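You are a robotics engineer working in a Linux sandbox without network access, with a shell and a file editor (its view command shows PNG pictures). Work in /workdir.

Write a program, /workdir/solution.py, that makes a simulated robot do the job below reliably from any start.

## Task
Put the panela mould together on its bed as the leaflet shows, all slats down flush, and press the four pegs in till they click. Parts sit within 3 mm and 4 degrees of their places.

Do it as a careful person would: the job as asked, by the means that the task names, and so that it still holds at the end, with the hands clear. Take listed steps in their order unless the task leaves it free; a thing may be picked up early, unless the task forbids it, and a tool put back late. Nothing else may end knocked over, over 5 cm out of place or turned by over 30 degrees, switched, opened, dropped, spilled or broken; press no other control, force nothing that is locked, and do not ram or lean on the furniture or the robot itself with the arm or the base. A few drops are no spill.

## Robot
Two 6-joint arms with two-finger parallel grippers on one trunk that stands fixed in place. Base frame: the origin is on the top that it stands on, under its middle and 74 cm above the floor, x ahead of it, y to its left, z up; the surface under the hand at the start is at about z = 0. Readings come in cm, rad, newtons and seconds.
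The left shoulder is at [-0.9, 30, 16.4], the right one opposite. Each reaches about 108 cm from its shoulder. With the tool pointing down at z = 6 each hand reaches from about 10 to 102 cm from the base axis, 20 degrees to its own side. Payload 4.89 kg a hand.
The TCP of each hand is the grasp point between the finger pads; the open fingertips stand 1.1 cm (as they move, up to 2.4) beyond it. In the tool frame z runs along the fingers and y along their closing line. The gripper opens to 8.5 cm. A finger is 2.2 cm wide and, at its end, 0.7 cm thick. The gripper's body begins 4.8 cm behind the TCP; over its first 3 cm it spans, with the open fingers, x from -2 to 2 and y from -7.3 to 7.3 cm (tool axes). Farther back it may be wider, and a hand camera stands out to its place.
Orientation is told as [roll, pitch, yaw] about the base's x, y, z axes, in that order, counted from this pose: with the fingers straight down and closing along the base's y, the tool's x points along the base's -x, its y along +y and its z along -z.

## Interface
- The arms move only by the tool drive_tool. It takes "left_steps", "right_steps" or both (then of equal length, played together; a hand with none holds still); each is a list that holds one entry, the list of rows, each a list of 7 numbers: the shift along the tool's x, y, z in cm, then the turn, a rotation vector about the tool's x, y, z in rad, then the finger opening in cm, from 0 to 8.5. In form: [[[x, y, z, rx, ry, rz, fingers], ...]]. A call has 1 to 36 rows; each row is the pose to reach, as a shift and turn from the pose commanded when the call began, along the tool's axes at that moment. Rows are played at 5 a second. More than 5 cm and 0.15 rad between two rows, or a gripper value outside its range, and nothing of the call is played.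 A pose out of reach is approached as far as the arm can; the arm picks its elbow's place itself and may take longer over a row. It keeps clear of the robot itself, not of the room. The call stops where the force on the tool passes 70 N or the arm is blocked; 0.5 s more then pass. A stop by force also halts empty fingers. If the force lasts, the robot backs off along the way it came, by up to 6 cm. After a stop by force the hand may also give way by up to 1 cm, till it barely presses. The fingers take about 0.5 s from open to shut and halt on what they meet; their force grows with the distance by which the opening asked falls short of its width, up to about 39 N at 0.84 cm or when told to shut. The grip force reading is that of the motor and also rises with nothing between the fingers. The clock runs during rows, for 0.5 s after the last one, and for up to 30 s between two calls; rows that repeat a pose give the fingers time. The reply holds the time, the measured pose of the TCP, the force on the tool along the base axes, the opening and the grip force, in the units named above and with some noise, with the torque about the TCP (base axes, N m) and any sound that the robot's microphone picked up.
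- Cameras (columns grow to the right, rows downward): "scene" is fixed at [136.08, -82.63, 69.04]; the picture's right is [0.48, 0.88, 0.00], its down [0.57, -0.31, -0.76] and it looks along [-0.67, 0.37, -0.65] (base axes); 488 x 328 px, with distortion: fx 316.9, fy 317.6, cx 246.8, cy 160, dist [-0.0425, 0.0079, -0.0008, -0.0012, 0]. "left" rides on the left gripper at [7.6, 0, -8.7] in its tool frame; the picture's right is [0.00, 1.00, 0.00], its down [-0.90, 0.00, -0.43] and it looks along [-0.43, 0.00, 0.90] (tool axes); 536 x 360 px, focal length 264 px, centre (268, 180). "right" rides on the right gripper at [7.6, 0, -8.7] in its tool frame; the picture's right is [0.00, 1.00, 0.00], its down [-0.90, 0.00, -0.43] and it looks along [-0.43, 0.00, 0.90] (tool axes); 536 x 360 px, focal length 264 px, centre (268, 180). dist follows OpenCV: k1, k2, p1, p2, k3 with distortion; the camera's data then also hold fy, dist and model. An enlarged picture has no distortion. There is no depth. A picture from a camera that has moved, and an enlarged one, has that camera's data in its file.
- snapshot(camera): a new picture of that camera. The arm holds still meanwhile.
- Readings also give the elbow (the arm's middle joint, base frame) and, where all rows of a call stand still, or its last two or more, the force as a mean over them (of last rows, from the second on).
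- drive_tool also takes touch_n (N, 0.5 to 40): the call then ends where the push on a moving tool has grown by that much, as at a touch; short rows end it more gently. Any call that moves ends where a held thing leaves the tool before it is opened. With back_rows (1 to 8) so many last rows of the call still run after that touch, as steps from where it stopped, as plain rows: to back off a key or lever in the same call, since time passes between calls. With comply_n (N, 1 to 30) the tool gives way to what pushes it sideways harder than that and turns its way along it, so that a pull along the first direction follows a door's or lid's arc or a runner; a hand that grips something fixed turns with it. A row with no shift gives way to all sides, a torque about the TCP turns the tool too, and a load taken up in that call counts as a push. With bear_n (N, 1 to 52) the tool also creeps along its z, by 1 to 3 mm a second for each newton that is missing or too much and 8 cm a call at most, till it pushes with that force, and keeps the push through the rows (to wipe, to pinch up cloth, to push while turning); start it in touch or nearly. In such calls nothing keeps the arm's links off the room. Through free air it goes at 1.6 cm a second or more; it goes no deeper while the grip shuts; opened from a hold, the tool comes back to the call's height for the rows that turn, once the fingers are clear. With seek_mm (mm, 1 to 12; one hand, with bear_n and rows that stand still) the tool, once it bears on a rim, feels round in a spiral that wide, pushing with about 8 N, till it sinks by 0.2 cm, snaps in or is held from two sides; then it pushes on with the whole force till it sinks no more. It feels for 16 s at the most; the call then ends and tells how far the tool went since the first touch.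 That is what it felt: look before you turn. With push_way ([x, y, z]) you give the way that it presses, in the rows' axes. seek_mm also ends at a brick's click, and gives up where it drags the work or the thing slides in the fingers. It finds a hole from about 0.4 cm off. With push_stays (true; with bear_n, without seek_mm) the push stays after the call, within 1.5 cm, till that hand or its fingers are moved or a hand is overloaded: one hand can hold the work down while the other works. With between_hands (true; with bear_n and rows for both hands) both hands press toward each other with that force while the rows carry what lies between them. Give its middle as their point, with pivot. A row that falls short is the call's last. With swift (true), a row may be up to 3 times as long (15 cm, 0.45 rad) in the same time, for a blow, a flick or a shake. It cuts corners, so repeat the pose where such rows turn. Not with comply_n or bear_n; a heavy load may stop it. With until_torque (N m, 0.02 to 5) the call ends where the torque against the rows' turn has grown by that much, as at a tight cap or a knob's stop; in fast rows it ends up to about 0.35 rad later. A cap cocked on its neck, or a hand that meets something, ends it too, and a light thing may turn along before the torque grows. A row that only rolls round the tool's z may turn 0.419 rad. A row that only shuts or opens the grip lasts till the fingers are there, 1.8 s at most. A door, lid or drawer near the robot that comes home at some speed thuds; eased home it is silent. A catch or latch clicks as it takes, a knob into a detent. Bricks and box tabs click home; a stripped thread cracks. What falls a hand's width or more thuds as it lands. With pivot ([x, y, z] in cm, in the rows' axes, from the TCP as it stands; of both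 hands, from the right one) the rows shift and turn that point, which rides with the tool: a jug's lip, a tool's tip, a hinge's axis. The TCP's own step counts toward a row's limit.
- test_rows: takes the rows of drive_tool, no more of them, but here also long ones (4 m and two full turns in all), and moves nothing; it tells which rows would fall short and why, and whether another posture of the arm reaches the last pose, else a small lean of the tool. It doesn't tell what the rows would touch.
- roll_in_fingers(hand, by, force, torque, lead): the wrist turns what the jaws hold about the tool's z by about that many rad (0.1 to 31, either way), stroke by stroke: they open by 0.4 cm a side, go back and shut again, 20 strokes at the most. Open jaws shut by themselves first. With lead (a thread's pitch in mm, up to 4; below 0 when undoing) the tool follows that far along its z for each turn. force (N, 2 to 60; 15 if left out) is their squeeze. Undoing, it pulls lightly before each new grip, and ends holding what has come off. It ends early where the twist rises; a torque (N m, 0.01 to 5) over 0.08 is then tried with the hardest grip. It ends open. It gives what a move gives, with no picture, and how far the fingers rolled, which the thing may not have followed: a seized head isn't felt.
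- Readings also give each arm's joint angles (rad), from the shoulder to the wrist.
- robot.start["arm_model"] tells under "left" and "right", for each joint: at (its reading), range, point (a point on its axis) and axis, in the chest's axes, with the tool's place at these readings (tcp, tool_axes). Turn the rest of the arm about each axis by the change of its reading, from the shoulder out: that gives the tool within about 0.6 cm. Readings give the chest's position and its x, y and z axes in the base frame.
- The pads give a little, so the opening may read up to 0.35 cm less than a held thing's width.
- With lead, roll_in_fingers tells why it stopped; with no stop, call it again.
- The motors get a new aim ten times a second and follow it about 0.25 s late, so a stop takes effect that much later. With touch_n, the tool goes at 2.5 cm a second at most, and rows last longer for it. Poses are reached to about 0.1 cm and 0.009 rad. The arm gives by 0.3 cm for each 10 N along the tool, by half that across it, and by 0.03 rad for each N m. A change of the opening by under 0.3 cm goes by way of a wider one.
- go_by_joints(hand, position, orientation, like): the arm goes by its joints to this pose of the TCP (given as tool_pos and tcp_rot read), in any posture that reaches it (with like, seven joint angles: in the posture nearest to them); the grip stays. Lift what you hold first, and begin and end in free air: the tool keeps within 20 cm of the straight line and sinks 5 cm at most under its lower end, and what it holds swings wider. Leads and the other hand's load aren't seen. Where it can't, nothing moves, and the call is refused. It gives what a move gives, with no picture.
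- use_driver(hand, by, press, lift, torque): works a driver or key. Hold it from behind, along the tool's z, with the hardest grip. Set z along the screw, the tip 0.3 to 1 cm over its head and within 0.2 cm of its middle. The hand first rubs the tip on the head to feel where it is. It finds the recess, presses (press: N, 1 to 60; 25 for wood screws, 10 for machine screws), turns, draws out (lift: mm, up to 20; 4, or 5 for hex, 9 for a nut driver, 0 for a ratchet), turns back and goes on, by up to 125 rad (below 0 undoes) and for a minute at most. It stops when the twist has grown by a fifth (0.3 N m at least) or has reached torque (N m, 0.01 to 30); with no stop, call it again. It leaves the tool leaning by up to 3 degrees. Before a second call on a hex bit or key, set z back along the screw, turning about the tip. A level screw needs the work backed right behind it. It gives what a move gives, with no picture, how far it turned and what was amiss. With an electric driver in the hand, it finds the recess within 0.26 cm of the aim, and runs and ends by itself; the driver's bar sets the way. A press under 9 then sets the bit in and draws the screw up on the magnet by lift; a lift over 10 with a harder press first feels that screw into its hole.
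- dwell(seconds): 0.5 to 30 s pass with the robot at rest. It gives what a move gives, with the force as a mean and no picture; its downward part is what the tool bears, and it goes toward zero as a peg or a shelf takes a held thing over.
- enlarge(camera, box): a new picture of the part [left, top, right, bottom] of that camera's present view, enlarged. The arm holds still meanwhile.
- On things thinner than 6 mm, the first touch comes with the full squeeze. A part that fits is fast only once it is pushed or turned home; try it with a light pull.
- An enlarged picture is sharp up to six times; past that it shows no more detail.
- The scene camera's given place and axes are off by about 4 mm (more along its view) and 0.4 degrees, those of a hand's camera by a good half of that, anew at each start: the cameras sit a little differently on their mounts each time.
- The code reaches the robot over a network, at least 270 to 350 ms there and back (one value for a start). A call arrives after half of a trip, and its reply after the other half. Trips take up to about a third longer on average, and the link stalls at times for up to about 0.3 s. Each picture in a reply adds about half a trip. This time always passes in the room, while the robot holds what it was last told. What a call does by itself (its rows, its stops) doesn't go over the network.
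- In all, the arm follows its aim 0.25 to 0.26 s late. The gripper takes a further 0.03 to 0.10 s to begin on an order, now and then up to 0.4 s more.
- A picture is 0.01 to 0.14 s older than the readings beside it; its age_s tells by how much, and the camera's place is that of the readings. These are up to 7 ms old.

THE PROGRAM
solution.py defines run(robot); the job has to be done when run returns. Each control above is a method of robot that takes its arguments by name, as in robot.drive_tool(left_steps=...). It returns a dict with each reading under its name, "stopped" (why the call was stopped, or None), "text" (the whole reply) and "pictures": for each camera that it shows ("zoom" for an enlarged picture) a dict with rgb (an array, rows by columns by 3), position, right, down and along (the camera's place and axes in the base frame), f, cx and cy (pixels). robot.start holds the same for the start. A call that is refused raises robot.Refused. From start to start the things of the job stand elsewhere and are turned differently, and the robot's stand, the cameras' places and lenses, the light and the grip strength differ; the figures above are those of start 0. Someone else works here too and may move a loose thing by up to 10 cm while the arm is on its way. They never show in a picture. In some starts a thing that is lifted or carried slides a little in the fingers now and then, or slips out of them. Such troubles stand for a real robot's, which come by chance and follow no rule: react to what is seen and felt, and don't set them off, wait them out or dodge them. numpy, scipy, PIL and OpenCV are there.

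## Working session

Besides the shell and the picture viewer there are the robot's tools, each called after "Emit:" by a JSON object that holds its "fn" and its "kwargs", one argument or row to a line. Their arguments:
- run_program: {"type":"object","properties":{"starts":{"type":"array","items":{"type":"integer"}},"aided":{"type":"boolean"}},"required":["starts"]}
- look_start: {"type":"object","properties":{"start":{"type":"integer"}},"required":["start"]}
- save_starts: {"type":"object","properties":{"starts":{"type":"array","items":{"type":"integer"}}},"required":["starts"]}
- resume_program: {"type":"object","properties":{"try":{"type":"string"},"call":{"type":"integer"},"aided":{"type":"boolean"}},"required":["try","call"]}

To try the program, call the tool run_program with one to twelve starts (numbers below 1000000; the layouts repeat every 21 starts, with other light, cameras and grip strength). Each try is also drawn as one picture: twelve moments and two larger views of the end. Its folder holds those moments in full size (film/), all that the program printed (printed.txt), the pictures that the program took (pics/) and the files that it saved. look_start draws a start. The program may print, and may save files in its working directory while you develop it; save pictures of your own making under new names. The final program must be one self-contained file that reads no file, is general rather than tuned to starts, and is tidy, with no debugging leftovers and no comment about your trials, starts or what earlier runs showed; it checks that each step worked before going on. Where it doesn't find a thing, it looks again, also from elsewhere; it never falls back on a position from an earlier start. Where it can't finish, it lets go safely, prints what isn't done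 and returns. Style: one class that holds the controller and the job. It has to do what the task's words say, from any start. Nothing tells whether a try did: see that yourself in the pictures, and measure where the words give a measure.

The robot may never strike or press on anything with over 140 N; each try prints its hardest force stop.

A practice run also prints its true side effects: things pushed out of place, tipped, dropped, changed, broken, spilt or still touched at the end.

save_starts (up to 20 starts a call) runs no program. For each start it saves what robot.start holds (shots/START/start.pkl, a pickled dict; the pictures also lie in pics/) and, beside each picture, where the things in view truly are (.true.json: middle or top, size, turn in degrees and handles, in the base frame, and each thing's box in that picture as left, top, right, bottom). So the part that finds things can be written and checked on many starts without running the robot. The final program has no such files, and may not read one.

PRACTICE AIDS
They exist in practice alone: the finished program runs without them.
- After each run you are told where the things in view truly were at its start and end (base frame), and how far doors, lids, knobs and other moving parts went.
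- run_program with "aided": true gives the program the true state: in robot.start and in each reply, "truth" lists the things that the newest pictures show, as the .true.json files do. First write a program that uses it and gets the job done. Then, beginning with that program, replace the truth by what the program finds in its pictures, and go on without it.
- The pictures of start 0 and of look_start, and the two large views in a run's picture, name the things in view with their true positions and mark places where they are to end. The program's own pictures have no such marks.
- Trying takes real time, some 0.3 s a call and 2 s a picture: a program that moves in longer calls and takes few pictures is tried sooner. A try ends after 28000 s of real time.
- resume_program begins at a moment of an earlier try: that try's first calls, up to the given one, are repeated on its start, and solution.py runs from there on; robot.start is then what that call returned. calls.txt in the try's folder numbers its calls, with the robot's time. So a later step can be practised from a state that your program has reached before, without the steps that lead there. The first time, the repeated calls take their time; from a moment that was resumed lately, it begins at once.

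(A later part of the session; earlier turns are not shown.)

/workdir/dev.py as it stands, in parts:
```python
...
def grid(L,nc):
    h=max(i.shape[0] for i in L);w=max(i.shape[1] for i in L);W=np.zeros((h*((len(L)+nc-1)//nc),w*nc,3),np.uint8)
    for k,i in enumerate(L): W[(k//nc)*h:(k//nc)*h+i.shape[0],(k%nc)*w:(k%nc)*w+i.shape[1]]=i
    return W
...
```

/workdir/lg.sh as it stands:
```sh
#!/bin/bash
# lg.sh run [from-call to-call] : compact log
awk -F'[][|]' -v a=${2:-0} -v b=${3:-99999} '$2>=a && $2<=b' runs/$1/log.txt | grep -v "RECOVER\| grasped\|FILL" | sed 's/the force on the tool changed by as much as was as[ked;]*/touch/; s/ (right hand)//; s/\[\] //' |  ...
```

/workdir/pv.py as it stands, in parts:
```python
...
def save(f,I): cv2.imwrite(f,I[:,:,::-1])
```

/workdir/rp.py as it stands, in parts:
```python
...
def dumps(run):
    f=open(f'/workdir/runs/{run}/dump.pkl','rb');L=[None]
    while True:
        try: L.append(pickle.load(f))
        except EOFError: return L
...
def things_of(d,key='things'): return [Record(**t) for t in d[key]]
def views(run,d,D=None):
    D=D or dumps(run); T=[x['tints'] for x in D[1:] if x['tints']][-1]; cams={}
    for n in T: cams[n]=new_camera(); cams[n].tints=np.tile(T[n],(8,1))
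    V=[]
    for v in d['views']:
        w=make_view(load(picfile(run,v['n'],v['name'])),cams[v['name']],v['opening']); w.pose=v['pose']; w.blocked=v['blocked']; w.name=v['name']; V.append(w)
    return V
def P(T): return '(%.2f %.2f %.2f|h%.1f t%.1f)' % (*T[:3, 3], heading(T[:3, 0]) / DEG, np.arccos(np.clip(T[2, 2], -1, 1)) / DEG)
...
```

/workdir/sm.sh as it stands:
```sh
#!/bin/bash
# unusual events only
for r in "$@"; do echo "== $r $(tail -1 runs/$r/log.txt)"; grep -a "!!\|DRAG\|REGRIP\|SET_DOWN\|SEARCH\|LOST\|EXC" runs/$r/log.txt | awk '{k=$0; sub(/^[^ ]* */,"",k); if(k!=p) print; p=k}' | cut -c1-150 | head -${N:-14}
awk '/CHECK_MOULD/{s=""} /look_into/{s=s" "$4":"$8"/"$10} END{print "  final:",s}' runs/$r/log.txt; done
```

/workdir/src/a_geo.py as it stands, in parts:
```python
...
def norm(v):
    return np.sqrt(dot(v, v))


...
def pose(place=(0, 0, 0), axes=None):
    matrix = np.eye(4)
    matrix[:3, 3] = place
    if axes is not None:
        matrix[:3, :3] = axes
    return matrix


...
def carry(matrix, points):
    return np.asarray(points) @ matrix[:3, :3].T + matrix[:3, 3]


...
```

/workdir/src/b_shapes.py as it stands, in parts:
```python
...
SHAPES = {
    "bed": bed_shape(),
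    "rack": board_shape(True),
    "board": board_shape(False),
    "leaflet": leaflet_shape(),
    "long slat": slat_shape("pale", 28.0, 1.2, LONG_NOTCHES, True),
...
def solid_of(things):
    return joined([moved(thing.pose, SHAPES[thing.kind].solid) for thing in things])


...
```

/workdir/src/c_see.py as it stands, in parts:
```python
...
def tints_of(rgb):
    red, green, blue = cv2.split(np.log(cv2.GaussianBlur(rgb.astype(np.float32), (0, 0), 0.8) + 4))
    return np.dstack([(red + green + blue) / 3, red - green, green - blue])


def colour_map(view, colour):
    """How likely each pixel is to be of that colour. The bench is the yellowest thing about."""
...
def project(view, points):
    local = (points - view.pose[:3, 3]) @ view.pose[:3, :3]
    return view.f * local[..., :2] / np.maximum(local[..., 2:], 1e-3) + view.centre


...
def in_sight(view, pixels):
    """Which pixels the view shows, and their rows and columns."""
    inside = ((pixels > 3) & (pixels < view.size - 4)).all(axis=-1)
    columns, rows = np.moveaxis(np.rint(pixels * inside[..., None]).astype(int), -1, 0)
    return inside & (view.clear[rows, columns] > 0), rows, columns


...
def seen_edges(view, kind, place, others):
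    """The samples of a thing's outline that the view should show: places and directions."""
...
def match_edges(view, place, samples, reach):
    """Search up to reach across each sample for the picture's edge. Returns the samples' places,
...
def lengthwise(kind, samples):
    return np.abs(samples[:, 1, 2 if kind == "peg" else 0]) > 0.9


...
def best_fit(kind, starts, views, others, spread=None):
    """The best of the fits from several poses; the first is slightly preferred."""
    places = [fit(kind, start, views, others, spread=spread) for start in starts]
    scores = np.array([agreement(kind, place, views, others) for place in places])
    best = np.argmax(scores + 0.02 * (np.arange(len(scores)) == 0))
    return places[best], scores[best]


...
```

Emit:
{"fn": "run_program", "kwargs": {
  "starts": [23,27,28,29,30,31,32,33]
}}

```text
start 23: the program ran to its end; ended at 939 s after 451 calls; force stops 0; side effects: none; picture: runs/017_start23/film.png
truly, at the start (base frame, cm): panela mould bed middle [62.8, -40.1, 2.2], turned 133.0 degrees; long slat middle [91.9, -70.3, 2.8], turned 30.0 degrees; long slat middle [89.5, -62.6, 2.8], turned -135.0 degrees; long slat middle [97.4, -46.3, 1.8], turned 137.0 degrees; cross slat middle [58.4, -17.4, 2.8], turned 48.0 degrees; end beam middle [45.2, -16.5, 2.8], turned -139.0 degrees; cross slat middle [41.1, -13.2, 2.8], turned -139.0 degrees; end beam middle [36.9, -0.1, 2.6], turned 22.0 degrees; locking peg middle [87.8, -58.0, 1.8], turned -152.0 degrees; locking peg middle [81.1, -49.0, 1.8], turned 133.0 degrees; locking peg middle [77.4, -28.5, 3.5], turned 94.0 degrees; locking peg middle [77.1, -67.0, 1.8], turned -158.0 degrees; mould leaflet middle [35.0, -54.8, 13.3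], turned 121.0 degrees; cross slat board middle [42.9, -13.9, 0.5], turned 131.0 degrees
truly, at the end (base frame, cm): panela mould bed middle [62.8, -40.1, 2.2], turned 133.0 degrees; long slat middle [67.4, -35.9, 4.9], turned -47.0 degrees; long slat middle [62.8, -40.1, 4.9], turned -47.0 degrees; long slat middle [58.3, -44.3, 4.9], turned 133.0 degrees; cross slat middle [65.2, -42.7, 4.9], turned 43.0 degrees; end beam middle [70.3, -48.2, 4.9], turned -137.0 degrees; cross slat middle [60.5, -37.6, 4.9], turned -137.0 degrees; end beam middle [55.4, -32.1, 4.9], turned 43.0 degrees; locking peg middle [48.7, -38.2, 5.2], turned -122.0 degrees; locking peg middle [77.0, -41.9, 5.2], turned -46.0 degrees; locking peg middle [63.7, -54.3, 5.2], turned 97.0 degrees; locking peg middle [62.0, -25.8, 5.2], turned 85.0 degrees; long slat board middle [86.6, -59.7, 2.3], turned 135.0 degrees; cross slat board middle [42.9, -13.9, 0.5], turned 131.0 degrees
The mould is together, with all slats flush and the four pegs pressed home.

start 27: the program ran to its end; ended at 843 s after 421 calls; force stops 0; side effects: none; picture: runs/017_start27/film.png
truly, at the start (base frame, cm): panela mould bed middle [60.0, -41.5, 2.2], turned 138.0 degrees; long slat middle [93.0, -66.5, 2.8], turned -132.0 degrees; long slat middle [86.4, -66.2, 2.8], turned 53.0 degrees; long slat middle [84.8, -59.1, 2.8], turned -132.0 degrees; cross slat middle [43.0, -27.4, 2.8], turned -132.0 degrees; end beam middle [44.5, -16.7, 2.8], turned 41.0 degrees; cross slat middle [40.3, -13.2, 2.8], turned -137.0 degrees; end beam middle [37.1, -1.1, 2.7], turned -96.0 degrees; locking peg middle [66.5, -20.8, 3.5], turned 112.0 degrees; locking peg middle [92.6, -42.5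, 3.5], turned -42.0 degrees; locking peg middle [82.0, -35.3, 3.5], turned -127.0 degrees; locking peg middle [73.1, -66.9, 1.7], turned 131.0 degrees; mould leaflet middle [44.0, -60.0, 13.3], turned 134.0 degrees; cross slat board middle [42.0, -15.0, 0.5], turned 133.0 degrees; red t-shirt middle [19.1, 15.5, 3.5]
truly, at the end (base frame, cm): panela mould bed middle [60.0, -41.5, 2.2], turned 138.0 degrees; long slat middle [64.2, -36.9, 4.9], turned -41.0 degrees; long slat middle [56.0, -46.2, 4.9], turned 139.0 degrees; long slat middle [60.1, -41.6, 4.9], turned 139.0 degrees; cross slat middle [57.4, -39.2, 4.9], turned -132.0 degrees; end beam middle [68.3, -48.9, 4.9], turned 48.0 degrees; cross slat middle [62.7, -43.8, 4.9], turned -132.0 degrees; end beam middle [51.8, -34.3, 4.9], turned -131.0 degrees; locking peg middle [62.3, -55.6, 5.2], turned 96.0 degrees; locking peg middle [45.8, -41.0, 5.2], turned -48.0 degrees; locking peg middle [74.3, -42.0, 5.2], turned -113.0 degrees; locking peg middle [57.8, -27.4, 5.2], turned -10.0 degrees; mould leaflet middle [44.0, -60.0, 13.3], turned 134.0 degrees; cross slat board middle [42.0, -15.0, 0.5], turned 133.0 degrees
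The mould is together, with all slats flush and the four pegs pressed home.

start 28: the program ran to its end; ended at 966 s after 469 calls; force stops 0; side effects: none; picture: runs/017_start28/film.png
truly, at the start (base frame, cm): panela mould bed middle [62.1, -41.5, 2.2], turned -45.0 degrees; long slat middle [97.8, -62.7, 2.8], turned -144.0 degrees; long slat middle [79.3, -71.8, 2.8], turned 40.0 degrees; long slat middle [85.6, -58.7, 2.8], turned -135.0 degrees; cross slat middle [53.6, -17.9, 2.8], turned -119.0 degrees; end beam middle [42.8, -16.8, 2.8], turned -132.0 degrees; cross slat middle [28.7, -1.0, 0.6], turned -146.0 degrees; end beam middle [30.9, -19.7, 2.8], turned 56.0 degrees; locking peg middle [84.2, -35.7, 3.5], turned 108.0 degrees; locking peg middle [72.2, -24.5, 3.5], turned -152.0 degrees; locking peg middle [88.8, -37.5, 3.5], turned -49.0 degrees; locking peg middle [71.3, -64.6, 1.8], turned 38.0 degrees; mould leaflet middle [49.7, -64.8, 13.3], turned 133.0 degrees; cross slat board middle [40.2, -14.5, 0.5], turned 138.0 degrees; red t-shirt middle [19.1, 15.5, 3.5]
truly, at the end (base frame, cm): panela mould bed middle [62.1, -41.5, 2.2], turned -45.0 degrees; long slat middle [66.5, -37.2, 4.9], turned 135.0 degrees; long slat middle [62.1, -41.6, 4.9], turned -45.0 degrees; long slat middle [57.7, -46.0, 4.9], turned 135.0 degrees; cross slat middle [64.5, -44.0, 4.9], turned -135.0 degrees; end beam middle [54.3, -33.8, 4.9], turned -135.0 degrees; cross slat middle [59.6, -39.1, 4.9], turned -135.0 degrees; end beam middle [69.9, -49.3, 4.9], turned 45.0 degrees; locking peg middle [47.8, -40.3, 5.2], turned 116.0 degrees; locking peg middle [63.4, -55.8, 5.2], turned -103.0 degrees; locking peg middle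 [76.3, -42.9, 5.2], turned -47.0 degrees; locking peg middle [60.7, -27.3, 5.2], turned 107.0 degrees; long slat board middle [86.6, -59.7, 2.3], turned 135.0 degrees; mould leaflet middle [49.7, -64.8, 13.3], turned 133.0 degrees
The mould is together, with all slats flush and the four pegs pressed home.

start 29: the program ran to its end; ended at 874 s after 422 calls; force stops 0; side effects: none; picture: runs/017_start29/film.png
truly, at the start (base frame, cm): panela mould bed middle [64.3, -43.4, 2.2], turned 137.0 degrees; long slat middle [84.7, -73.0, 2.8], turned -136.0 degrees; long slat middle [103.5, -72.0, 1.8], turned 47.0 degrees; long slat middle [89.1, -60.2, 2.8], turned 44.0 degrees; cross slat middle [36.0, -4.7, 1.8], turned -137.0 degrees; end beam middle [57.1, -20.5, 2.8], turned 39.0 degrees; cross slat middle [43.8, -17.0, 2.8], turned -135.0 degrees; end beam middle [39.6, -12.7, 2.8], turned -135.0 degrees; locking peg middle [92.9, -41.6, 3.5], turned -108.0 degrees; locking peg middle [87.0, -47.4, 1.4], turned 110.0 degrees; locking peg middle [78.8, -68.2, 4.0], turned 47.0 degrees; locking peg middle [85.6, -39.9, 3.5], turned 113.0 degrees; mould leaflet middle [42.0, -62.4, 13.3], turned 135.0 degrees; cross slat board middle [45.6, -18.7, 0.5], turned 135.0 degrees; red t-shirt middle [22.7, 11.9, 3.5]
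truly, at the end (base frame, cm): panela mould bed middle [64.3, -43.4, 2.2], turned 137.0 degrees; long slat middle [64.3, -43.4, 4.9], turned 137.0 degrees; long slat middle [68.6, -38.9, 4.9], turned -43.0 degrees; long slat middle [60.1, -48.0, 4.9], turned 137.0 degrees; cross slat middle [66.9, -45.7, 4.9], turned -133.0 degrees; end beam middle [56.3, -35.9, 4.9], turned 47.0 degrees; cross slat middle [61.8, -41.0, 4.9], turned -133.0 degrees; end beam middle [72.4, -51.0, 4.9], turned -133.0 degrees; locking peg middle [50.1, -42.5, 5.2], turned -107.0 degrees; locking peg middle [62.5, -29.2, 5.2], turned 107.0 degrees; locking peg middle [78.6, -44.2, 5.2], turned -120.0 degrees; locking peg middle [66.2, -57.5, 5.2], turned 107.0 degrees; long slat board middle [90.2, -63.3, 2.3], turned 135.0 degrees; mould leaflet middle [42.0, -62.4, 13.3], turned 135.0 degrees; cross slat board middle [45.6, -18.7, 0.5], turned 135.0 degrees
The mould is together, with all slats flush and the four pegs pressed home.

start 30: the program ran to its end; ended at 2005 s after 757 calls; force stops 0; side effects: none; picture: runs/017_start30/film.png
truly, at the start (base frame, cm): panela mould bed middle [62.9, -38.9, 2.2], turned 135.0 degrees; long slat middle [87.8, -70.0, 2.8], turned -135.0 degrees; long slat middle [99.3, -70.1, 0.9], turned 55.0 degrees; long slat middle [85.6, -58.7, 2.8], turned -135.0 degrees; cross slat middle [63.3, -16.8, 2.5], turned 117.0 degrees; end beam middle [44.6, -17.7, 2.8], turned -135.0 degrees; cross slat middle [44.3, -9.1, 2.8], turned 64.0 degrees; end beam middle [27.3, -10.0, 2.6], turned -158.0 degrees; locking peg middle [85.2, -32.7, 3.5], turned 20.0 degrees; locking peg middle [71.8, -24.3, 3.5], turned 101.0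 degrees; locking peg middle [61.7, -58.7, 3.5], turned -130.0 degrees; locking peg middle [74.3, -51.1, 0.8], turned 116.0 degrees; mould leaflet middle [43.2, -58.7, 13.3], turned 135.0 degrees; cross slat board middle [42.1, -15.2, 0.5], turned 135.0 degrees; red t-shirt middle [19.1, 15.5, 3.5]
truly, at the end (base frame, cm): panela mould bed middle [62.9, -38.9, 2.2], turned 135.0 degrees; long slat middle [58.5, -43.3, 4.9], turned -45.0 degrees; long slat middle [67.3, -34.5, 4.9], turned 135.0 degrees; long slat middle [62.9, -38.9, 4.9], turned -45.0 degrees; cross slat middle [60.4, -36.4, 4.9], turned 45.0 degrees; end beam middle [70.7, -46.6, 4.9], turned -135.0 degrees; cross slat middle [65.4, -41.3, 4.9], turned 45.0 degrees; end beam middle [55.2, -31.1, 4.9], turned -135.0 degrees; locking peg middle [64.3, -53.1, 5.2], turned 30.0 degrees; locking peg middle [48.7, -37.5, 5.2], turned 70.0 degrees; locking peg middle [77.2, -40.2, 5.2], turned -124.0 degrees; locking peg middle [75.6, -49.4, 0.8], turned 117.0 degrees; long slat board middle [86.7, -59.7, 2.3], turned 135.0 degrees; mould leaflet middle [43.2, -58.7, 13.3], turned 135.0 degrees
Trying again: the fingers can't get at the peg.
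Trying again: the fingers can't get at the peg.
Trying again: the fingers can't get at the peg.
Trying again: the fingers can't get at the peg.
Trying again: the fingers can't get at the peg.
Trying again: the fingers can't get at the peg.
Trying again: the right hand did not get hold of the peg.
Trying again: the fingers can't get at the peg.
Trying again: the fingers can't get at the peg.
Trying again: the fingers can't get at the peg.
Trying again: the fingers can't get at the peg.
Trying again: the fingers can't get at the peg.
Trying again: the fingers can't get at the peg.
n.py", line 1952, in g
    if after: after(self, r, b, *a, **k)
              ~~~~~^^^^^^^^^^^^^^^^^^^^^
  File "solution.py", line 1962, in _call
    if self.readings['time_s'] > 2000: raise KeyError('too long')
                                       ^^^^^^^^^^^^^^^^^^^^^^^^^^
KeyError: 'too long'

start 31: the program ran to its end; ended at 1901 s after 772 calls; force stops 0; side effects: gv peg0 on the floor; picture: runs/017_start31/film.png
truly, at the start (base frame, cm): panela mould bed middle [61.3, -42.0, 2.2], turned 134.0 degrees; long slat middle [89.6, -74.2, 2.8], turned 63.0 degrees; long slat middle [89.4, -64.0, 2.8], turned -134.0 degrees; long slat middle [85.4, -60.2, 2.8], turned -134.0 degrees; cross slat middle [39.3, -22.1, 2.8], turned 42.0 degrees; end beam middle [27.5, -7.5, 1.1], turned 49.0 degrees; cross slat middle [42.5, -28.2, 2.8], turned -116.0 degrees; end beam middle [37.7, -8.2, 2.8], turned -136.0 degrees; locking peg middle [101.4, -61.6, 1.8], turned -61.0 degrees; locking peg middle [94.1, -43.1, 3.5], turned -33.0 degrees; locking peg middle [81.8, -35.5, 3.5], turned -109.0 degrees; locking peg middle [85.5, -54.6, 1.8], turned -23.0 degrees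; mould leaflet middle [48.3, -66.2, 13.3], turned 145.0 degrees; cross slat board middle [43.6, -14.3, 0.5], turned 134.0 degrees; long slat board middle [86.5, -61.2, 2.3], turned 136.0 degrees; red t-shirt middle [19.1, 15.5, 3.5]
truly, at the end (base frame, cm): panela mould bed middle [61.3, -42.0, 2.2], turned 134.0 degrees; long slat middle [65.7, -37.7, 4.9], turned 134.0 degrees; long slat middle [56.8, -46.4, 4.9], turned -46.0 degrees; long slat middle [61.3, -42.1, 4.9], turned -46.0 degrees; cross slat middle [58.9, -39.5, 4.9], turned 44.0 degrees; end beam middle [53.6, -34.2, 4.9], turned 44.0 degrees; cross slat middle [63.7, -44.5, 4.9], turned -136.0 degrees; end beam middle [68.9, -49.9, 4.9], turned -136.0 degrees; locking peg middle [101.6, -41.1, -73.2], turned -93.0 degrees; locking peg middle [47.1, -40.5, 5.2], turned -42.0 degrees; locking peg middle [62.4, -56.2, 5.2], turned -44.0 degrees; locking peg middle [75.5, -43.6, 5.2], turned 64.0 degrees; cross slat board middle [43.6, -14.3, 0.5], turned 134.0 degrees
Trying again: the peg slipped out of the right hand.
Trying again: the peg seems to have moved.
Trying again: the peg is not where it was.
Trying again: the peg is not where it was.
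Trying again: the peg is not where it was.
No peg is to be seen on the bench.
Stopping: the mould could not be finished. Not in place: peg.

start 32: the program ran to its end; ended at 1719 s after 722 calls; force stops 0; side effects: none; picture: runs/017_start32/film.png
truly, at the start (base frame, cm): panela mould bed middle [62.3, -39.7, 2.2], turned -42.0 degrees; long slat middle [95.6, -66.5, 2.8], turned -134.0 degrees; long slat middle [91.7, -62.7, 2.8], turned -134.0 degrees; long slat middle [85.2, -61.0, 2.8], turned -137.0 degrees; cross slat middle [53.8, -12.4, 2.8], turned 54.0 degrees; end beam middle [32.4, 2.6, 1.1], turned 45.0 degrees; cross slat middle [35.0, -11.1, 2.8], turned -127.0 degrees; end beam middle [40.5, -21.7, 2.8], turned 53.0 degrees; locking peg middle [66.3, -63.1, 3.5], turned 52.0 degrees; locking peg middle [78.6, -51.6, 1.4], turned -79.0 degrees; locking peg middle [76.0, -55.5, 1.8], turned -41.0 degrees; locking peg middle [83.0, -32.7, 3.5], turned -129.0 degrees; mould leaflet middle [47.1, -66.3, 13.3], turned 127.0 degrees; cross slat board middle [40.1, -13.3, 0.5], turned 142.0 degrees; red t-shirt middle [19.1, 15.5, 3.5]
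truly, at the end (base frame, cm): panela mould bed middle [62.3, -39.7, 2.2], turned -42.0 degrees; long slat middle [66.5, -35.0, 4.9], turned 138.0 degrees; long slat middle [58.2, -44.2, 4.9], turned 138.0 degrees; long slat middle [62.4, -39.6, 4.9], turned -42.0 degrees; cross slat middle [65.0, -42.0, 4.9], turned 48.0 degrees; end beam middle [54.1, -32.3, 4.9], turned -132.0 degrees; cross slat middle [59.8, -37.3, 4.9], turned -132.0 degrees; end beam middle [70.5, -47.0, 4.9], turned 48.0 degrees; locking peg middle [64.4, -53.8, 5.2], turned 41.0 degrees; locking peg middle [60.3, -25.5, 5.2], turned 48.0 degrees; locking peg middle [76.6, -40.2, 5.2], turned -58.0 degrees; locking peg middle [48.1, -39.1, 5.2], turned 155.0 degrees; cross slat board middle [40.1, -13.3, 0.5], turned 142.0 degrees; mould leaflet middle [47.1, -66.3, 13.3], turned 127.0 degrees; long slat board middle [88.8, -59.9, 2.3], turned 136.0 degrees
truly, parts that move: snack box lid turns from 90 (shut) to 0 (open) degrees: 0 at the start, 0 to 0 on the way, 0 at the end; snack box lid flap turns from 90 (shut) to 0 (open) degrees: 0 at the start, 0 to 0 on the way, 0 at the end
Trying again: the cross slat slipped out of the right hand.
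Trying again: the end beam slipped out of the right hand.
Trying again: the end beam slipped out of the right hand.
Trying again: the fingers can't get at the peg.
Trying again: the peg is not where it was.
Trying again: the fingers can't get at the peg.
Trying again: the peg seems to have moved.
Trying again: the peg is not where it was.
The mould is together, with all slats flush and the four pegs pressed home.

start 33: the program ran to its end; ended at 979 s after 476 calls; force stops 0; side effects: none; picture: runs/017_start33/film.png
truly, at the start (base frame, cm): panela mould bed middle [62.9, -38.9, 2.2], turned 135.0 degrees; long slat middle [95.7, -66.7, 2.8], turned -136.0 degrees; long slat middle [92.6, -65.0, 2.8], turned 41.0 degrees; long slat middle [88.1, -58.8, 2.8], turned -136.0 degrees; cross slat middle [34.4, -0.4, 1.8], turned -132.0 degrees; end beam middle [38.5, -24.0, 2.8], turned 63.0 degrees; cross slat middle [40.3, -13.4, 2.8], turned -135.0 degrees; end beam middle [36.1, -9.2, 2.8], turned -135.0 degrees; locking peg middle [75.6, -66.4, 1.6], turned -48.0 degrees; locking peg middle [75.7, -31.4, 3.5], turned 72.0 degrees; locking peg middle [99.3, -52.1, 1.8], turned -40.0 degrees; locking peg middle [81.3, -46.4, 0.8], turned 111.0 degrees; mould leaflet middle [50.9, -68.3, 13.3], turned 139.0 degrees; cross slat board middle [42.1, -15.2, 0.5], turned 135.0 degrees; red t-shirt middle [19.1, 15.5, 3.5]
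truly, at the end (base frame, cm): panela mould bed middle [62.9, -38.9, 2.2], turned 135.0 degrees; long slat middle [67.3, -34.5, 4.9], turned 135.0 degrees; long slat middle [63.0, -38.9, 4.9], turned -45.0 degrees; long slat middle [58.6, -43.3, 4.9], turned -45.0 degrees; cross slat middle [60.4, -36.5, 4.9], turned -135.0 degrees; end beam middle [70.8, -46.6, 4.9], turned 45.0 degrees; cross slat middle [65.4, -41.4, 4.9], turned -135.0 degrees; end beam middle [55.2, -31.1, 4.9], turned -135.0 degrees; locking peg middle [77.2, -40.2, 5.2], turned -45.0 degrees; locking peg middle [64.3, -53.1, 5.2], turned 47.0 degrees; locking peg middle [48.7, -37.5, 5.2], turned -108.0 degrees; locking peg middle [61.6, -24.7, 5.2], turned 46.0 degrees; mould leaflet middle [50.9, -68.3, 13.3], turned 139.0 degrees; long slat board middle [89.1, -59.9, 2.3], turned 134.0 degrees
truly, parts that move: snack box inner wall turns from 90 (shut) to 0 (open) degrees: -0 at the start, -0 to -0 on the way, -0 at the end; snack box front wall turns from 90 (shut) to 0 (open) degrees: -0 at the start, -0 to -0 on the way, -0 at the end
The mould is together, with all slats flush and the four pegs pressed home.
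```

```bash
cd /workdir; N=12 ./sm.sh 017_start{23,27,28,29,30,31,32,33} | cut -c1-170
```

```text
== 017_start23 [451|939|223] END
[357|736|185] SET_DOWN
  final:  long:0.69/0.08 long:0.68/0.05 long:0.63/0.06 cros:0.82/0.05 cros:0.78/0.08 end:0.76/0.10 end:0.77/0.09 peg:0.71/0.07 peg:0.69/0.09 peg:0.73/0.05 peg:0.72/0.09
== 017_start27 [421|843|194] END
  final:  long:0.67/0.07 long:0.70/0.06 long:0.67/0.05 cros:0.80/0.02 cros:0.82/0.05 end:0.74/0.11 end:0.77/0.10 peg:0.70/0.07 peg:0.69/0.15 peg:0.74/0.12 peg:0.78/0.10
== 017_start28 [469|966|208] END
[122|288|92]   !! MOVED #10 rack (86.81 -59.88 0.00|h45.1 t0.0) (86.69 -59.85 0.00|h44.9 t0.0)
[192|430|114] REGRIP
  final:  long:0.70/0.11 long:0.67/0.10 long:0.66/0.09 cros:0.78/0.07 cros:0.75/0.09 end:0.72/0.09 end:0.75/0.10 peg:0.66/0.14 peg:0.65/0.21 peg:0.71/0.07 peg:0.69/0.17
== 017_start29 [422|874|184] END
  final:  long:0.65/0.06 long:0.64/0.06 long:0.66/0.05 cros:0.75/0.05 cros:0.74/0.10 end:0.72/0.12 end:0.75/0.04 peg:0.71/0.07 peg:0.70/0.11 peg:0.74/0.07 peg:0.70/0.08
== 017_start30 [757|2005|610] END
[111|265|129]   DRAG (99.31 -70.11 0.84|h55.0 t102.1) (np.float64(17.32688874131075), '(98.54 -69.88 4.02|h-179.0 t160.0)', array([-4.91, -3.44,  0.  
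[133|345|136] REGRIP
[424|903|247]   DRAG (72.60 -52.91 1.08|h-119.2 t83.0) (np.float64(19.640647040228423), '(72.98 -53.23 4.45|h135.0 t180.0)', array([3.94, 4.53, 0.  ])
[440|958|259]   !! pick the fingers can't get at the peg 
[449|990|280]   DRAG (72.62 -52.90 1.06|h-161.2 t83.4) (np.float64(25.529739191319756), '(72.99 -53.23 4.43|h135.0 t180.0)', array([7.78, 6.28, 0.  ])
[465|1045|291]   !! pick the fingers can't get at the peg 
[474|1075|311]   DRAG (72.61 -52.90 1.07|h-70.1 t83.1) (np.float64(19.239885484750076), '(72.98 -53.23 4.44|h135.0 t180.0)', array([3.95, 4.52, 0.  ])
[490|1129|321]   !! pick the fingers can't get at the peg 
[499|1161|345]   DRAG (72.62 -52.89 1.06|h172.9 t83.5) (np.float64(21.982152785971312), '(72.99 -53.22 4.43|h135.0 t180.0)', array([3.96, 4.51, 0.  ])
[515|1217|354]   !! pick the fingers can't get at the peg 
[524|1245|372]   DRAG (72.62 -52.90 1.09|h-158.5 t83.2) (np.float64(19.155025117951567), '(72.99 -53.22 4.46|h135.0 t180.0)', array([3.94, 4.52, 0.  ]
[540|1298|384]   !! pick the fingers can't get at the peg 
  final:  long:0.72/0.06 long:0.75/0.08 long:0.77/0.07 cros:0.77/0.08 cros:0.86/0.14 end:0.83/0.13 end:0.85/0.09 peg:0.70/2.47 peg:0.66/2.60 peg:0.68/2.50
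== 017_start31 [772|1901|537] END
[253|529|138] REGRIP
[401|788|179]   !! go the peg slipped out of the right hand 
[401|788|179] LOOK_FOR_LOST
[451|893|200] SEARCH
[548|1201|291]   !! MOVED #49 leaflet (53.71 -58.62 -0.00|h144.7 t0.0) (53.81 -58.45 -0.00|h144.8 t0.0)
[582|1310|332]   !! pick the peg seems to have moved 
[590|1322|343]   !! inspect the peg is not where it was 
[590|1322|343] LOOK_FOR_LOST
[607|1369|361]   !! inspect the peg is not where it was 
[617|1401|382] LOOK_FOR_LOST
[628|1447|388]   !! inspect the peg is not where it was 
[628|1447|388] LOOK_FOR_LOST
  final:  long:0.66/0.08 long:0.67/0.06 long:0.64/0.08 cros:0.68/0.05 cros:0.73/0.08 end:0.68/0.06 end:0.76/0.11 peg:0.70/0.17 peg:0.67/0.09 peg:0.70/0.06 peg:0.04/0.34
== 017_start32 [722|1719|497] END
[110|254|96]   !! MOVED #9 rack (88.85 -59.90 0.00|h45.9 t0.0) (88.79 -59.78 0.00|h45.9 t0.0)
[180|395|128]   !! go the cross slat slipped out of the right hand 
[180|395|128] LOOK_FOR_LOST
[266|580|174] REGRIP
[267|585|175]   !! go the end beam slipped out of the right hand 
[267|585|175] LOOK_FOR_LOST
[292|654|198] REGRIP
[293|659|198]   !! go the end beam slipped out of the right hand 
[293|659|198] LOOK_FOR_LOST
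[317|724|219] REGRIP
[370|821|240]   !! MOVED #35 rack (88.79 -59.78 0.00|h45.9 t0.0) (88.86 -59.86 -0.00|h46.0 t0.0)
[446|960|283]   DRAG (74.41 -57.36 2.08|h-131.3 t83.1) (np.float64(10.429494179126676), '(74.03 -57.05 5.45|h150.0 t180.0)', array([-6.25, -7.8 ,  0. 
  final:  long:0.61/0.05 long:0.67/0.06 long:0.66/0.03 cros:0.73/0.03 cros:0.71/0.03 end:0.72/0.05 end:0.74/0.08 peg:0.65/0.20 peg:0.68/0.06 peg:0.68/0.15 peg:0.67/0.11
== 017_start33 [476|979|209] END
[214|455|125]   !! MOVED #19 board (42.00 -15.24 0.00|h45.1 t0.0) (42.07 -15.16 -0.00|h45.1 t0.0)
[360|726|164] SET_DOWN
  final:  long:0.66/0.05 long:0.65/0.04 long:0.64/0.05 cros:0.73/0.07 cros:0.73/0.06 end:0.71/0.10 end:0.73/0.11 peg:0.70/0.14 peg:0.69/0.13 peg:0.66/0.13 peg:0.68/0.20
```

```bash
cd /workdir && ./lg.sh 017_start30 400 470 200; echo; ./lg.sh 017_start31 370 455 200; echo; ./lg.sh 017_start32 430 660 180
```

```text
[400|848|225]   in hand #36 ['l', 'r', 's'] score 0.66 slid [-0.14  0.   -0.03] [0.19 0.92 0.06]
[403|858|225]  let_go right (77.12 -40.15 10.21|h-105.2 t0.2)
[408|861|226]  look_into #37 peg False lrs score 0.68 misfit 2.50 [ 0.11 -0.18  2.49] [ 2.01  0.92 -0.08]
[408|861|226]  PRESS (77.11 -40.20 10.18|h135.0 t0.0)
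[413|874|226]    stop stopped in row 5: the force on the tool changed by as muc (77.12 -40.21 13.48|h-179.7 t179.9) [-0.4, 0.6, 0.0] 0.0
[414|876|226]      ['heard: snap'] (77.26 -40.23 11.11|h-179.7 t179.6) [-3.0, -1.2, 21.9] 0.0
[424|903|232]  take_in #38 4  peg(72.60 -52.91 1.08|h-119.2 t83.0)0.68 [0, 0, 0, 1]
[424|903|247]   DRAG (72.60 -52.91 1.08|h-119.2 t83.0) (np.float64(19.640647040228423), '(72.98 -53.23 4.45|h135.0 t180.0)', array([3.94, 4.53, 0.  ]))
[429|931|247]    stop stopped in row 5: the force on the tool changed by as muc (73.03 -53.31 4.37|h135.0 t179.7) [0.5, -0.7, 1.7] 0.0
[440|958|256]  take_in #39 4  peg(72.62 -52.91 1.08|h-143.8 t83.0)0.73 [0, 0, 0, 1]
[440|958|259]   !! pick the fingers can't get at the peg 
[449|990|265]  take_in #40 4  peg(72.62 -52.90 1.06|h-161.2 t83.4)0.72 [0, 0, 0, 1]
[449|990|280]   DRAG (72.62 -52.90 1.06|h-161.2 t83.4) (np.float64(25.529739191319756), '(72.99 -53.23 4.43|h135.0 t180.0)', array([7.78, 6.28, 0.  ]))
[454|1018|280]    stop stopped in row 5: the force on the tool changed by as muc (73.04 -53.31 4.32|h134.8 t179.8) [-0.7, -0.4, 1.2] 0.0
[465|1045|288]  take_in #41 4  peg(72.58 -52.92 0.98|h-112.3 t80.6)0.57 [0, 0, 0, 1]
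[465|1045|291]   !! pick the fingers can't get at the peg 

[372|731|174]  let_go right (47.04 -40.49 10.12|h-135.9 t0.1)
[377|734|174]  look_into #35 peg False lrs score 0.63 misfit 2.49 [-0.01 -0.02  2.48] [ 1.12 -0.49 -1.8 ]
[377|734|174]  PRESS (47.07 -40.46 10.18|h134.1 t0.0)
[382|747|174]    stop stopped in row 5: the force on the tool changed by as muc (47.11 -40.46 13.48|h179.9 t179.8) [-0.8, -0.1, 0.3] 0.01
[383|750|174]      ['heard: snap'] (47.15 -40.47 11.09|h179.9 t179.8) [-6.0, 0.8, 18.7] 0.01
[392|768|178]  take_in #36 4  peg(99.36 -63.07 2.11|h154.4 t83.4)0.73 [0, 0, 0, 2]
[396|777|178]  grasp right (99.03 -63.27 3.93|h-149.3 t156.6) w2.0 o4.0 cost2.7 grip (1.77 0.00 0.59|h180.0 t120.0)
[401|788|179]    stop stopped in row 8: the held thing left the tool; the comma (92.26 -57.67 10.66|h-178.2 t155.3) [-0.1, 0.1, -0.6] 0.01
[401|788|179]   !! go the peg slipped out of the right hand 
[401|788|179] LOOK_FOR_LOST
[402|790|179]      ['heard: thud'] (92.26 -57.70 10.66|h-178.1 t155.4) [0.1, 1.2, -0.2] 8.52
[410|805|186]  take_in #37 4 anyhow peg(84.84 -57.03 2.05|h-64.0 t83.4)0.61 [0, 0, 0, 1]
[420|832|196]  take_in #38 4  peg(84.85 -57.06 2.08|h-44.4 t83.0)0.69 [0, 0, 0, 1]
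[424|849|196]  grasp right (84.26 -58.55 3.75|h68.5 t157.0) w2.0 o2.7 cost6.1 grip (-1.47 0.00 1.79|h180.0 t120.0)
[436|864|199]   in hand #39 ['l', 'r', 's'] score 0.66 slid [ 0.   -0.05 -0.06] [ 0.64  1.85 -0.32]
[439|874|199]  let_go right (75.52 -43.61 10.15|h-15.9 t0.6)
[444|877|200]  look_into #40 peg False lrs score 0.67 misfit 2.46 [-0.12  0.04  2.45] [-0.3  -1.42  0.27]
[444|877|200]  PRESS (75.45 -43.58 10.15|h134.1 t0.0)
[449|889|200]    stop stopped in row 5: the force on the tool changed by as muc (75.41 -43.57 13.45|h179.7 t179.9) [-0.4, 0.0, 0.3] 0.01
[450|892|200]      ['heard: snap'] (75.47 -43.55 11.12|h179.7 t179.8) [-3.9, 2.2, 22.1] 0.01
[451|893|200] SEARCH

[431|928|259]  look_into #41 peg False lrs score 0.62 misfit 2.47 [0.02 0.13 2.47] [-1.2   0.64  1.86]
[431|928|259]  PRESS (48.05 -38.99 10.17|h-42.0 t0.0)
[436|937|259]    stop stopped in row 5: the force on the tool changed by as muc (48.00 -39.07 13.48|h-179.9 t179.6) [0.2, -0.3, 0.1] 0.0
[437|940|259]      ['heard: snap'] (48.07 -39.12 11.12|h-179.8 t179.7) [-5.1, 0.2, 18.6] 0.0
[446|960|270]  take_in #42 4  peg(76.14 -51.82 1.09|h73.1 t98.3)0.72 peg(74.41 -57.36 2.08|h-131.3 t83.1)0.68 [0, 0, 0, 2]
[446|960|283]   DRAG (74.41 -57.36 2.08|h-131.3 t83.1) (np.float64(10.429494179126676), '(74.03 -57.05 5.45|h150.0 t180.0)', array([-6.25, -7.8 ,  0.  ]))
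[451|992|283]    stop stopped in row 5: the force on the tool changed by as muc (74.00 -57.18 5.32|h150.1 t179.7) [-1.1, -1.1, 0.1] 0.0
[462|1014|291]  take_in #43 4  peg(76.16 -51.77 1.07|h60.3 t99.7)0.71 peg(74.96 -57.00 2.08|h-111.4 t83.4)0.66 [0, 0, 0, 2]
[462|1014|294]   !! pick the fingers can't get at the peg 
[470|1045|302]  take_in #44 4  peg(76.15 -51.79 1.05|h73.0 t98.1)0.68 peg(74.91 -57.00 2.12|h-99.1 t81.9)0.61 [0, 0, 0, 2]
[470|1045|319]   DRAG (76.15 -51.79 1.05|h73.0 t98.1) (np.float64(16.08117892869182), '(76.20 -52.29 4.42|h135.0 t180.0)', array([0.71, 2.91, 0.  ]))
[476|1076|319]    stop stopped in row 5: the force on the tool changed by as muc (76.18 -52.26 4.51|h135.4 t180.0) [-0.6, -0.3, 0.5] 0.0
[487|1100|328]  take_in #45 4  peg(74.93 -57.03 2.08|h-114.3 t83.2)0.73 peg(76.42 -50.40 1.08|h22.3 t93.8)0.65 [0, 0, 0, 2]
[490|1114|329]  grasp right (79.97 -50.44 3.52|h179.3 t176.2) w1.0 o1.7 cost9.8 grip (2.20 0.00 -3.70|h180.0 t90.0)
[494|1122|329] SET_DOWN
[497|1133|330]  let_go right (40.18 -13.26 2.21|h119.7 t82.8)
[507|1155|342]  take_in #46 4   [0, 0, 0, 1]
[507|1155|347]  take_in #47 4 anyhow  [0, 0, 0, 1]
[507|1155|347]   !! inspect the peg is not where it was 
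[507|1155|347] LOOK_FOR_LOST
[515|1181|354]  take_in #48 4 anyhow  [0, 0, 0, 1]
[523|1207|367]  take_in #49 4  peg(74.92 -57.00 2.06|h-120.5 t81.1)0.66 [0, 0, 0, 1]
[523|1207|376]   DRAG (74.92 -57.00 2.06|h-120.5 t81.1) (np.float64(9.915958088341087), '(74.52 -56.71 5.42|h-60.0 t180.0)', array([-0.15,  3.  ,  0.  ]))
[529|1241|376]    stop stopped in row 5: the force on the tool changed by as muc (74.56 -56.69 5.32|h-59.9 t179.7) [0.2, -0.6, 1.0] 0.01
[539|1260|385]  take_in #50 4  peg(74.74 -56.85 2.04|h-122.7 t80.3)0.59 peg(77.83 -41.46 7.35|h-40.9 t79.9)0.41 [0, 0, 0, 2]
[539|1260|386]   !! pick the fingers can't get at the peg 
[547|1287|396]  take_in #51 4  peg(109.91 -42.34 1.24|h-171.1 t98.6)0.45 [0, 0, 0, 2]
[550|1298|396]   !! pick the peg seems to have moved 
[558|1312|404]  take_in #52 4   [0, 0, 0, 1]
[558|1312|407]  take_in #53 4 anyhow  [0, 0, 0, 1]
[558|1312|407]   !! inspect the peg is not where it was 
[558|1312|407] LOOK_FOR_LOST
[566|1328|412]  take_in #54 4 anyhow  [0, 0, 0, 1]
[574|1352|424]  take_in #55 4  peg(74.75 -56.86 2.08|h-123.6 t80.3)0.64 [0, 0, 0, 1]
[574|1352|433]   DRAG (74.75 -56.86 2.08|h-123.6 t80.3) (np.float64(10.377047635604894), '(74.36 -56.55 5.45|h135.0 t180.0)', array([-6.13, -7.9 ,  0.  ]))
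[579|1381|433]    stop stopped in row 5: the force on the tool changed by as muc (74.34 -56.58 5.32|h135.1 t179.8) [0.1, -0.7, 1.3] 0.0
[591|1408|443]  take_in #56 4  peg(75.02 -56.34 2.07|h-80.9 t83.8)0.66 [0, 0, 0, 1]
[594|1419|444]  grasp right (77.74 -52.73 3.79|h-127.0 t173.8) w1.0 o1.7 cost9.9 grip (2.20 0.00 -4.30|h180.0 t90.0)
[598|1427|444] SET_DOWN
[601|1437|445]    stop stopped in row 4: the force on the tool changed by as muc (37.93 -9.34 5.57|h-60.1 t173.0) [0.2, -0.3, -0.5] 0.87
[601|1437|445]  let_go right (40.13 -13.25 3.93|h122.3 t83.0)
[611|1456|453]  take_in #57 4  peg(27.85 5.62 1.04|h125.2 t82.6)0.75 [0, 0, 0, 1]
[615|1470|453]  grasp right (27.69 5.95 2.87|h-64.5 t157.4) w2.0 o3.2 cost2.8 grip (-1.77 0.00 0.59|h180.0 t120.0)
[627|1486|455]   in hand #58 ['l', 'r', 's'] score 0.65 slid [0.37 0.03 0.01] [-0.4  -0.41  0.28]
[630|1495|455]  let_go right (76.54 -40.22 10.24|h107.9 t0.1)
[635|1498|456]  look_into #59 peg False lrs score 0.70 misfit 2.58 [-0.11 -0.01  2.58] [  0.61  -0.29 -10.44]
[635|1498|456]  PRESS (76.58 -40.17 10.28|h-42.0 t0.0)
[641|1512|456]    stop stopped in row 5: the force on the tool changed by as muc (76.63 -40.20 13.62|h179.9 t179.7) [0.6, 0.0, 0.3] 0.0
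[642|1515|456]      ['heard: snap'] (76.74 -40.26 11.06|h179.9 t179.7) [-4.6, -2.2, 22.4] 0.0
[643|1517|456] SEARCH
```

```bash
cd /workdir && sed -n '428,432p' runs/017_start30/calls.txt | cut -c1-400; sed -n '396,403p' runs/017_start31/calls.txt | cut -c1-300; ls runs/017_start31 runs/017_start31/film; grep -ah "left the tool" runs/*/log.txt | cut -c1-150
```

```text
428 928.7 s drive_tool
429 930.6 s drive_tool
430 934.4 s drive_tool
431 936.1 s drive_tool
432 937.9 s drive_tool
396 777.8 s enlarge
397 780.0 s drive_tool
398 782.1 s drive_tool
399 783.5 s drive_tool
400 785.1 s drive_tool
401 787.7 s drive_tool
402 789.6 s drive_tool
403 793.4 s drive_tool
runs/017_start31:
calls.txt
dump.pkl
film
film.png
log.txt
pics
printed.txt
solution.py

runs/017_start31/film:
00_0s.png
01_34s.png
02_138s.png
03_204s.png
04_291s.png
05_408s.png
06_634s.png
07_874s.png
08_1104s.png
09_1316s.png
10_1642s.png
11_1901s.png
[246|546|137]    stop  row 20 (right hand): the held thing left the tool; the commanded pose is now the measured one [] (59.61 -24.13 13.29|h-42.0 t17
[109|266|74]    stop  row 9 (right hand): the held thing left the tool; the commanded pose is now the measured one [] (67.06 -55.29 12.70|h136.1 t179.
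[401|788|179]    stop stopped in row 8 (right hand): the held thing left the tool; the comma [] (92.26 -57.67 10.66|h-178.2 t155.3) [-0.1, 0.1, -0.6] 
[180|395|128]    stop stopped in row 7 (right hand): the held thing left the tool; the comma [] (44.20 -16.80 12.98|h-132.1 t179.5) [0.3, 0.3, -0.2] 0
[267|585|175]    stop stopped in row 13 (right hand): the held thing left the tool; the comm [] (39.65 -10.66 13.26|h127.4 t179.5) [0.1, -0.2, -0.1] 0
```

```bash
cd /workdir && python rp.py 017_start32 46 48 57
```

```text
(no output)
```

View /workdir/v/a.png

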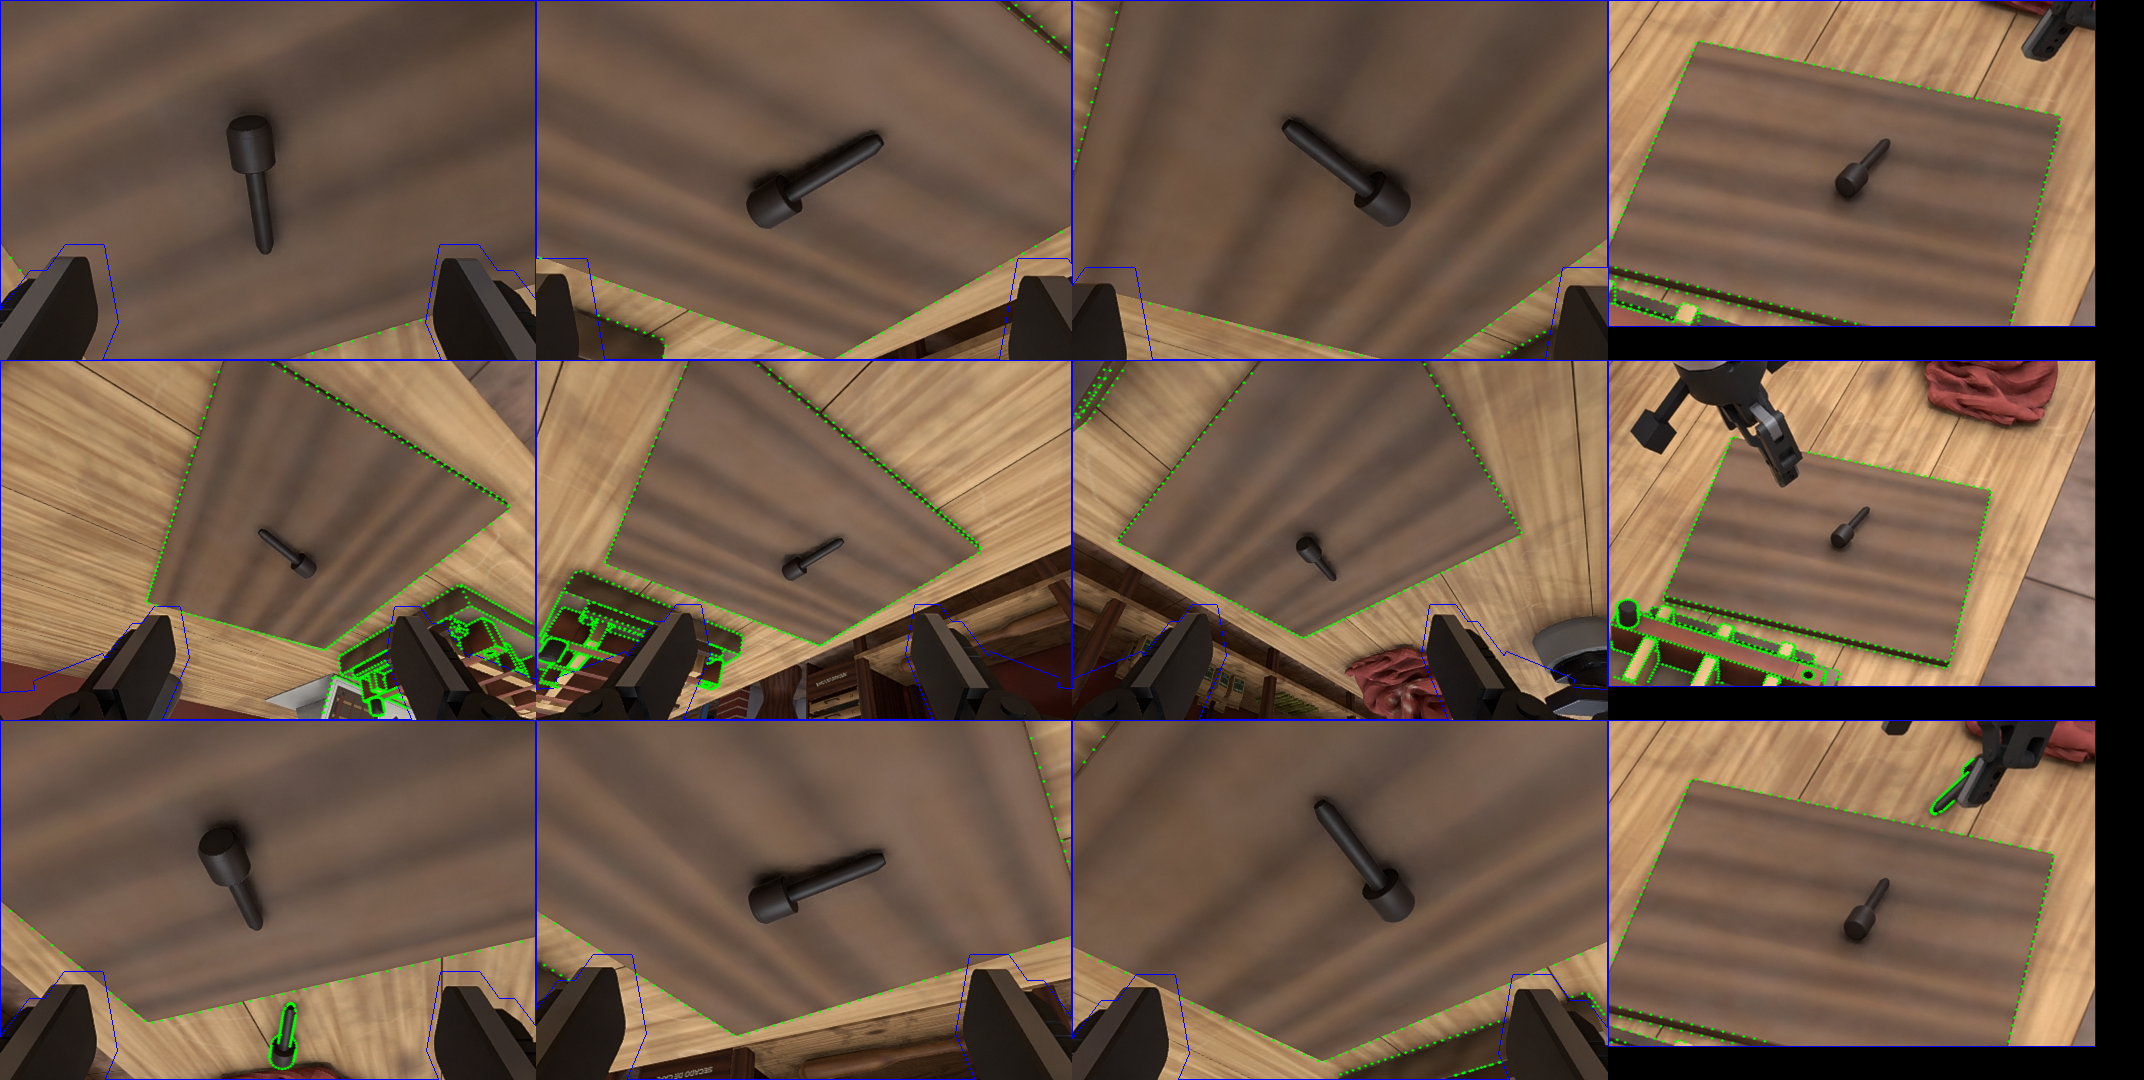

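```bash
cd /workdir && cat > q10.py <<'EOF'
from q5 import *
run='017_start32'; D=dumps(run); d=D[46]; V=views(run,d,D); T=things_of(d,'before')
peg=[t for t in T if t.kind=='peg' and norm(t.pose[:2,3]-(40,-13))<3][0]; others=solid_of(t for t in T if t is not peg)
p,sc=best_fit('peg',[peg.pose],V,others); print(P(peg.pose),P(p),sc)
L=[]
for v in V:
    seen=seen_edges(v,'peg',p,others); w=match_edges(v,p,seen,.35)[3]; al=lengthwise('peg',seen)
    pts=carry(p,SHAPES['peg'].patches['black'][:,0]); _,r,c=in_sight(v,project(v,pts))
    yellow=v.camera.tints@(1,0,3); bench=np.median(v.camera.tints[yellow>np.percentile(yellow,84)],axis=0); t=tints_of(v.rgb)-bench
    _,r2,c2=in_sight(v,project(v,pts+(2.5,2.5,0)))
    print(v.name,w[al].mean(),w[~al].mean(),colour_map(v,'black')[r,c].mean(),'peg',np.median(t[r,c],0),'board',np.median(t[r2,c2],0),'bench',bench)
    L+=[cv2.cvtColor((colour_map(v,'black')*255).astype(np.uint8),cv2.COLOR_GRAY2RGB)]
save('v/a.png',grid(L,4))
EOF
python q10.py
```

```text
(40.18 -13.26 2.21|h119.7 t82.8) (40.23 -13.00 2.10|h105.3 t85.0) 0.2115682436924147
right 0.49616542433241156 0.20641137520399677 0.65076715 peg [-1.062 -0.034 -0.205] board [-0.522 -0.013 -0.193] bench [4.995 0.212 0.32 ]
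right 0.6663025083745702 0.31677217071252967 0.7348695 peg [-1.79   0.038 -0.151] board [-0.5    0.01  -0.165] bench [4.995 0.212 0.32 ]
right 0.34590052441261065 0.08575751897483314 0.507452 peg [-1.015 -0.021 -0.182] board [-0.703  0.01  -0.148] bench [4.995 0.212 0.32 ]
scene 0.3003052626483977 0.022023292823049063 0.54457223 peg [-0.901 -0.039 -0.224] board [-0.501 -0.009 -0.169] bench [5.07  0.231 0.325]
```

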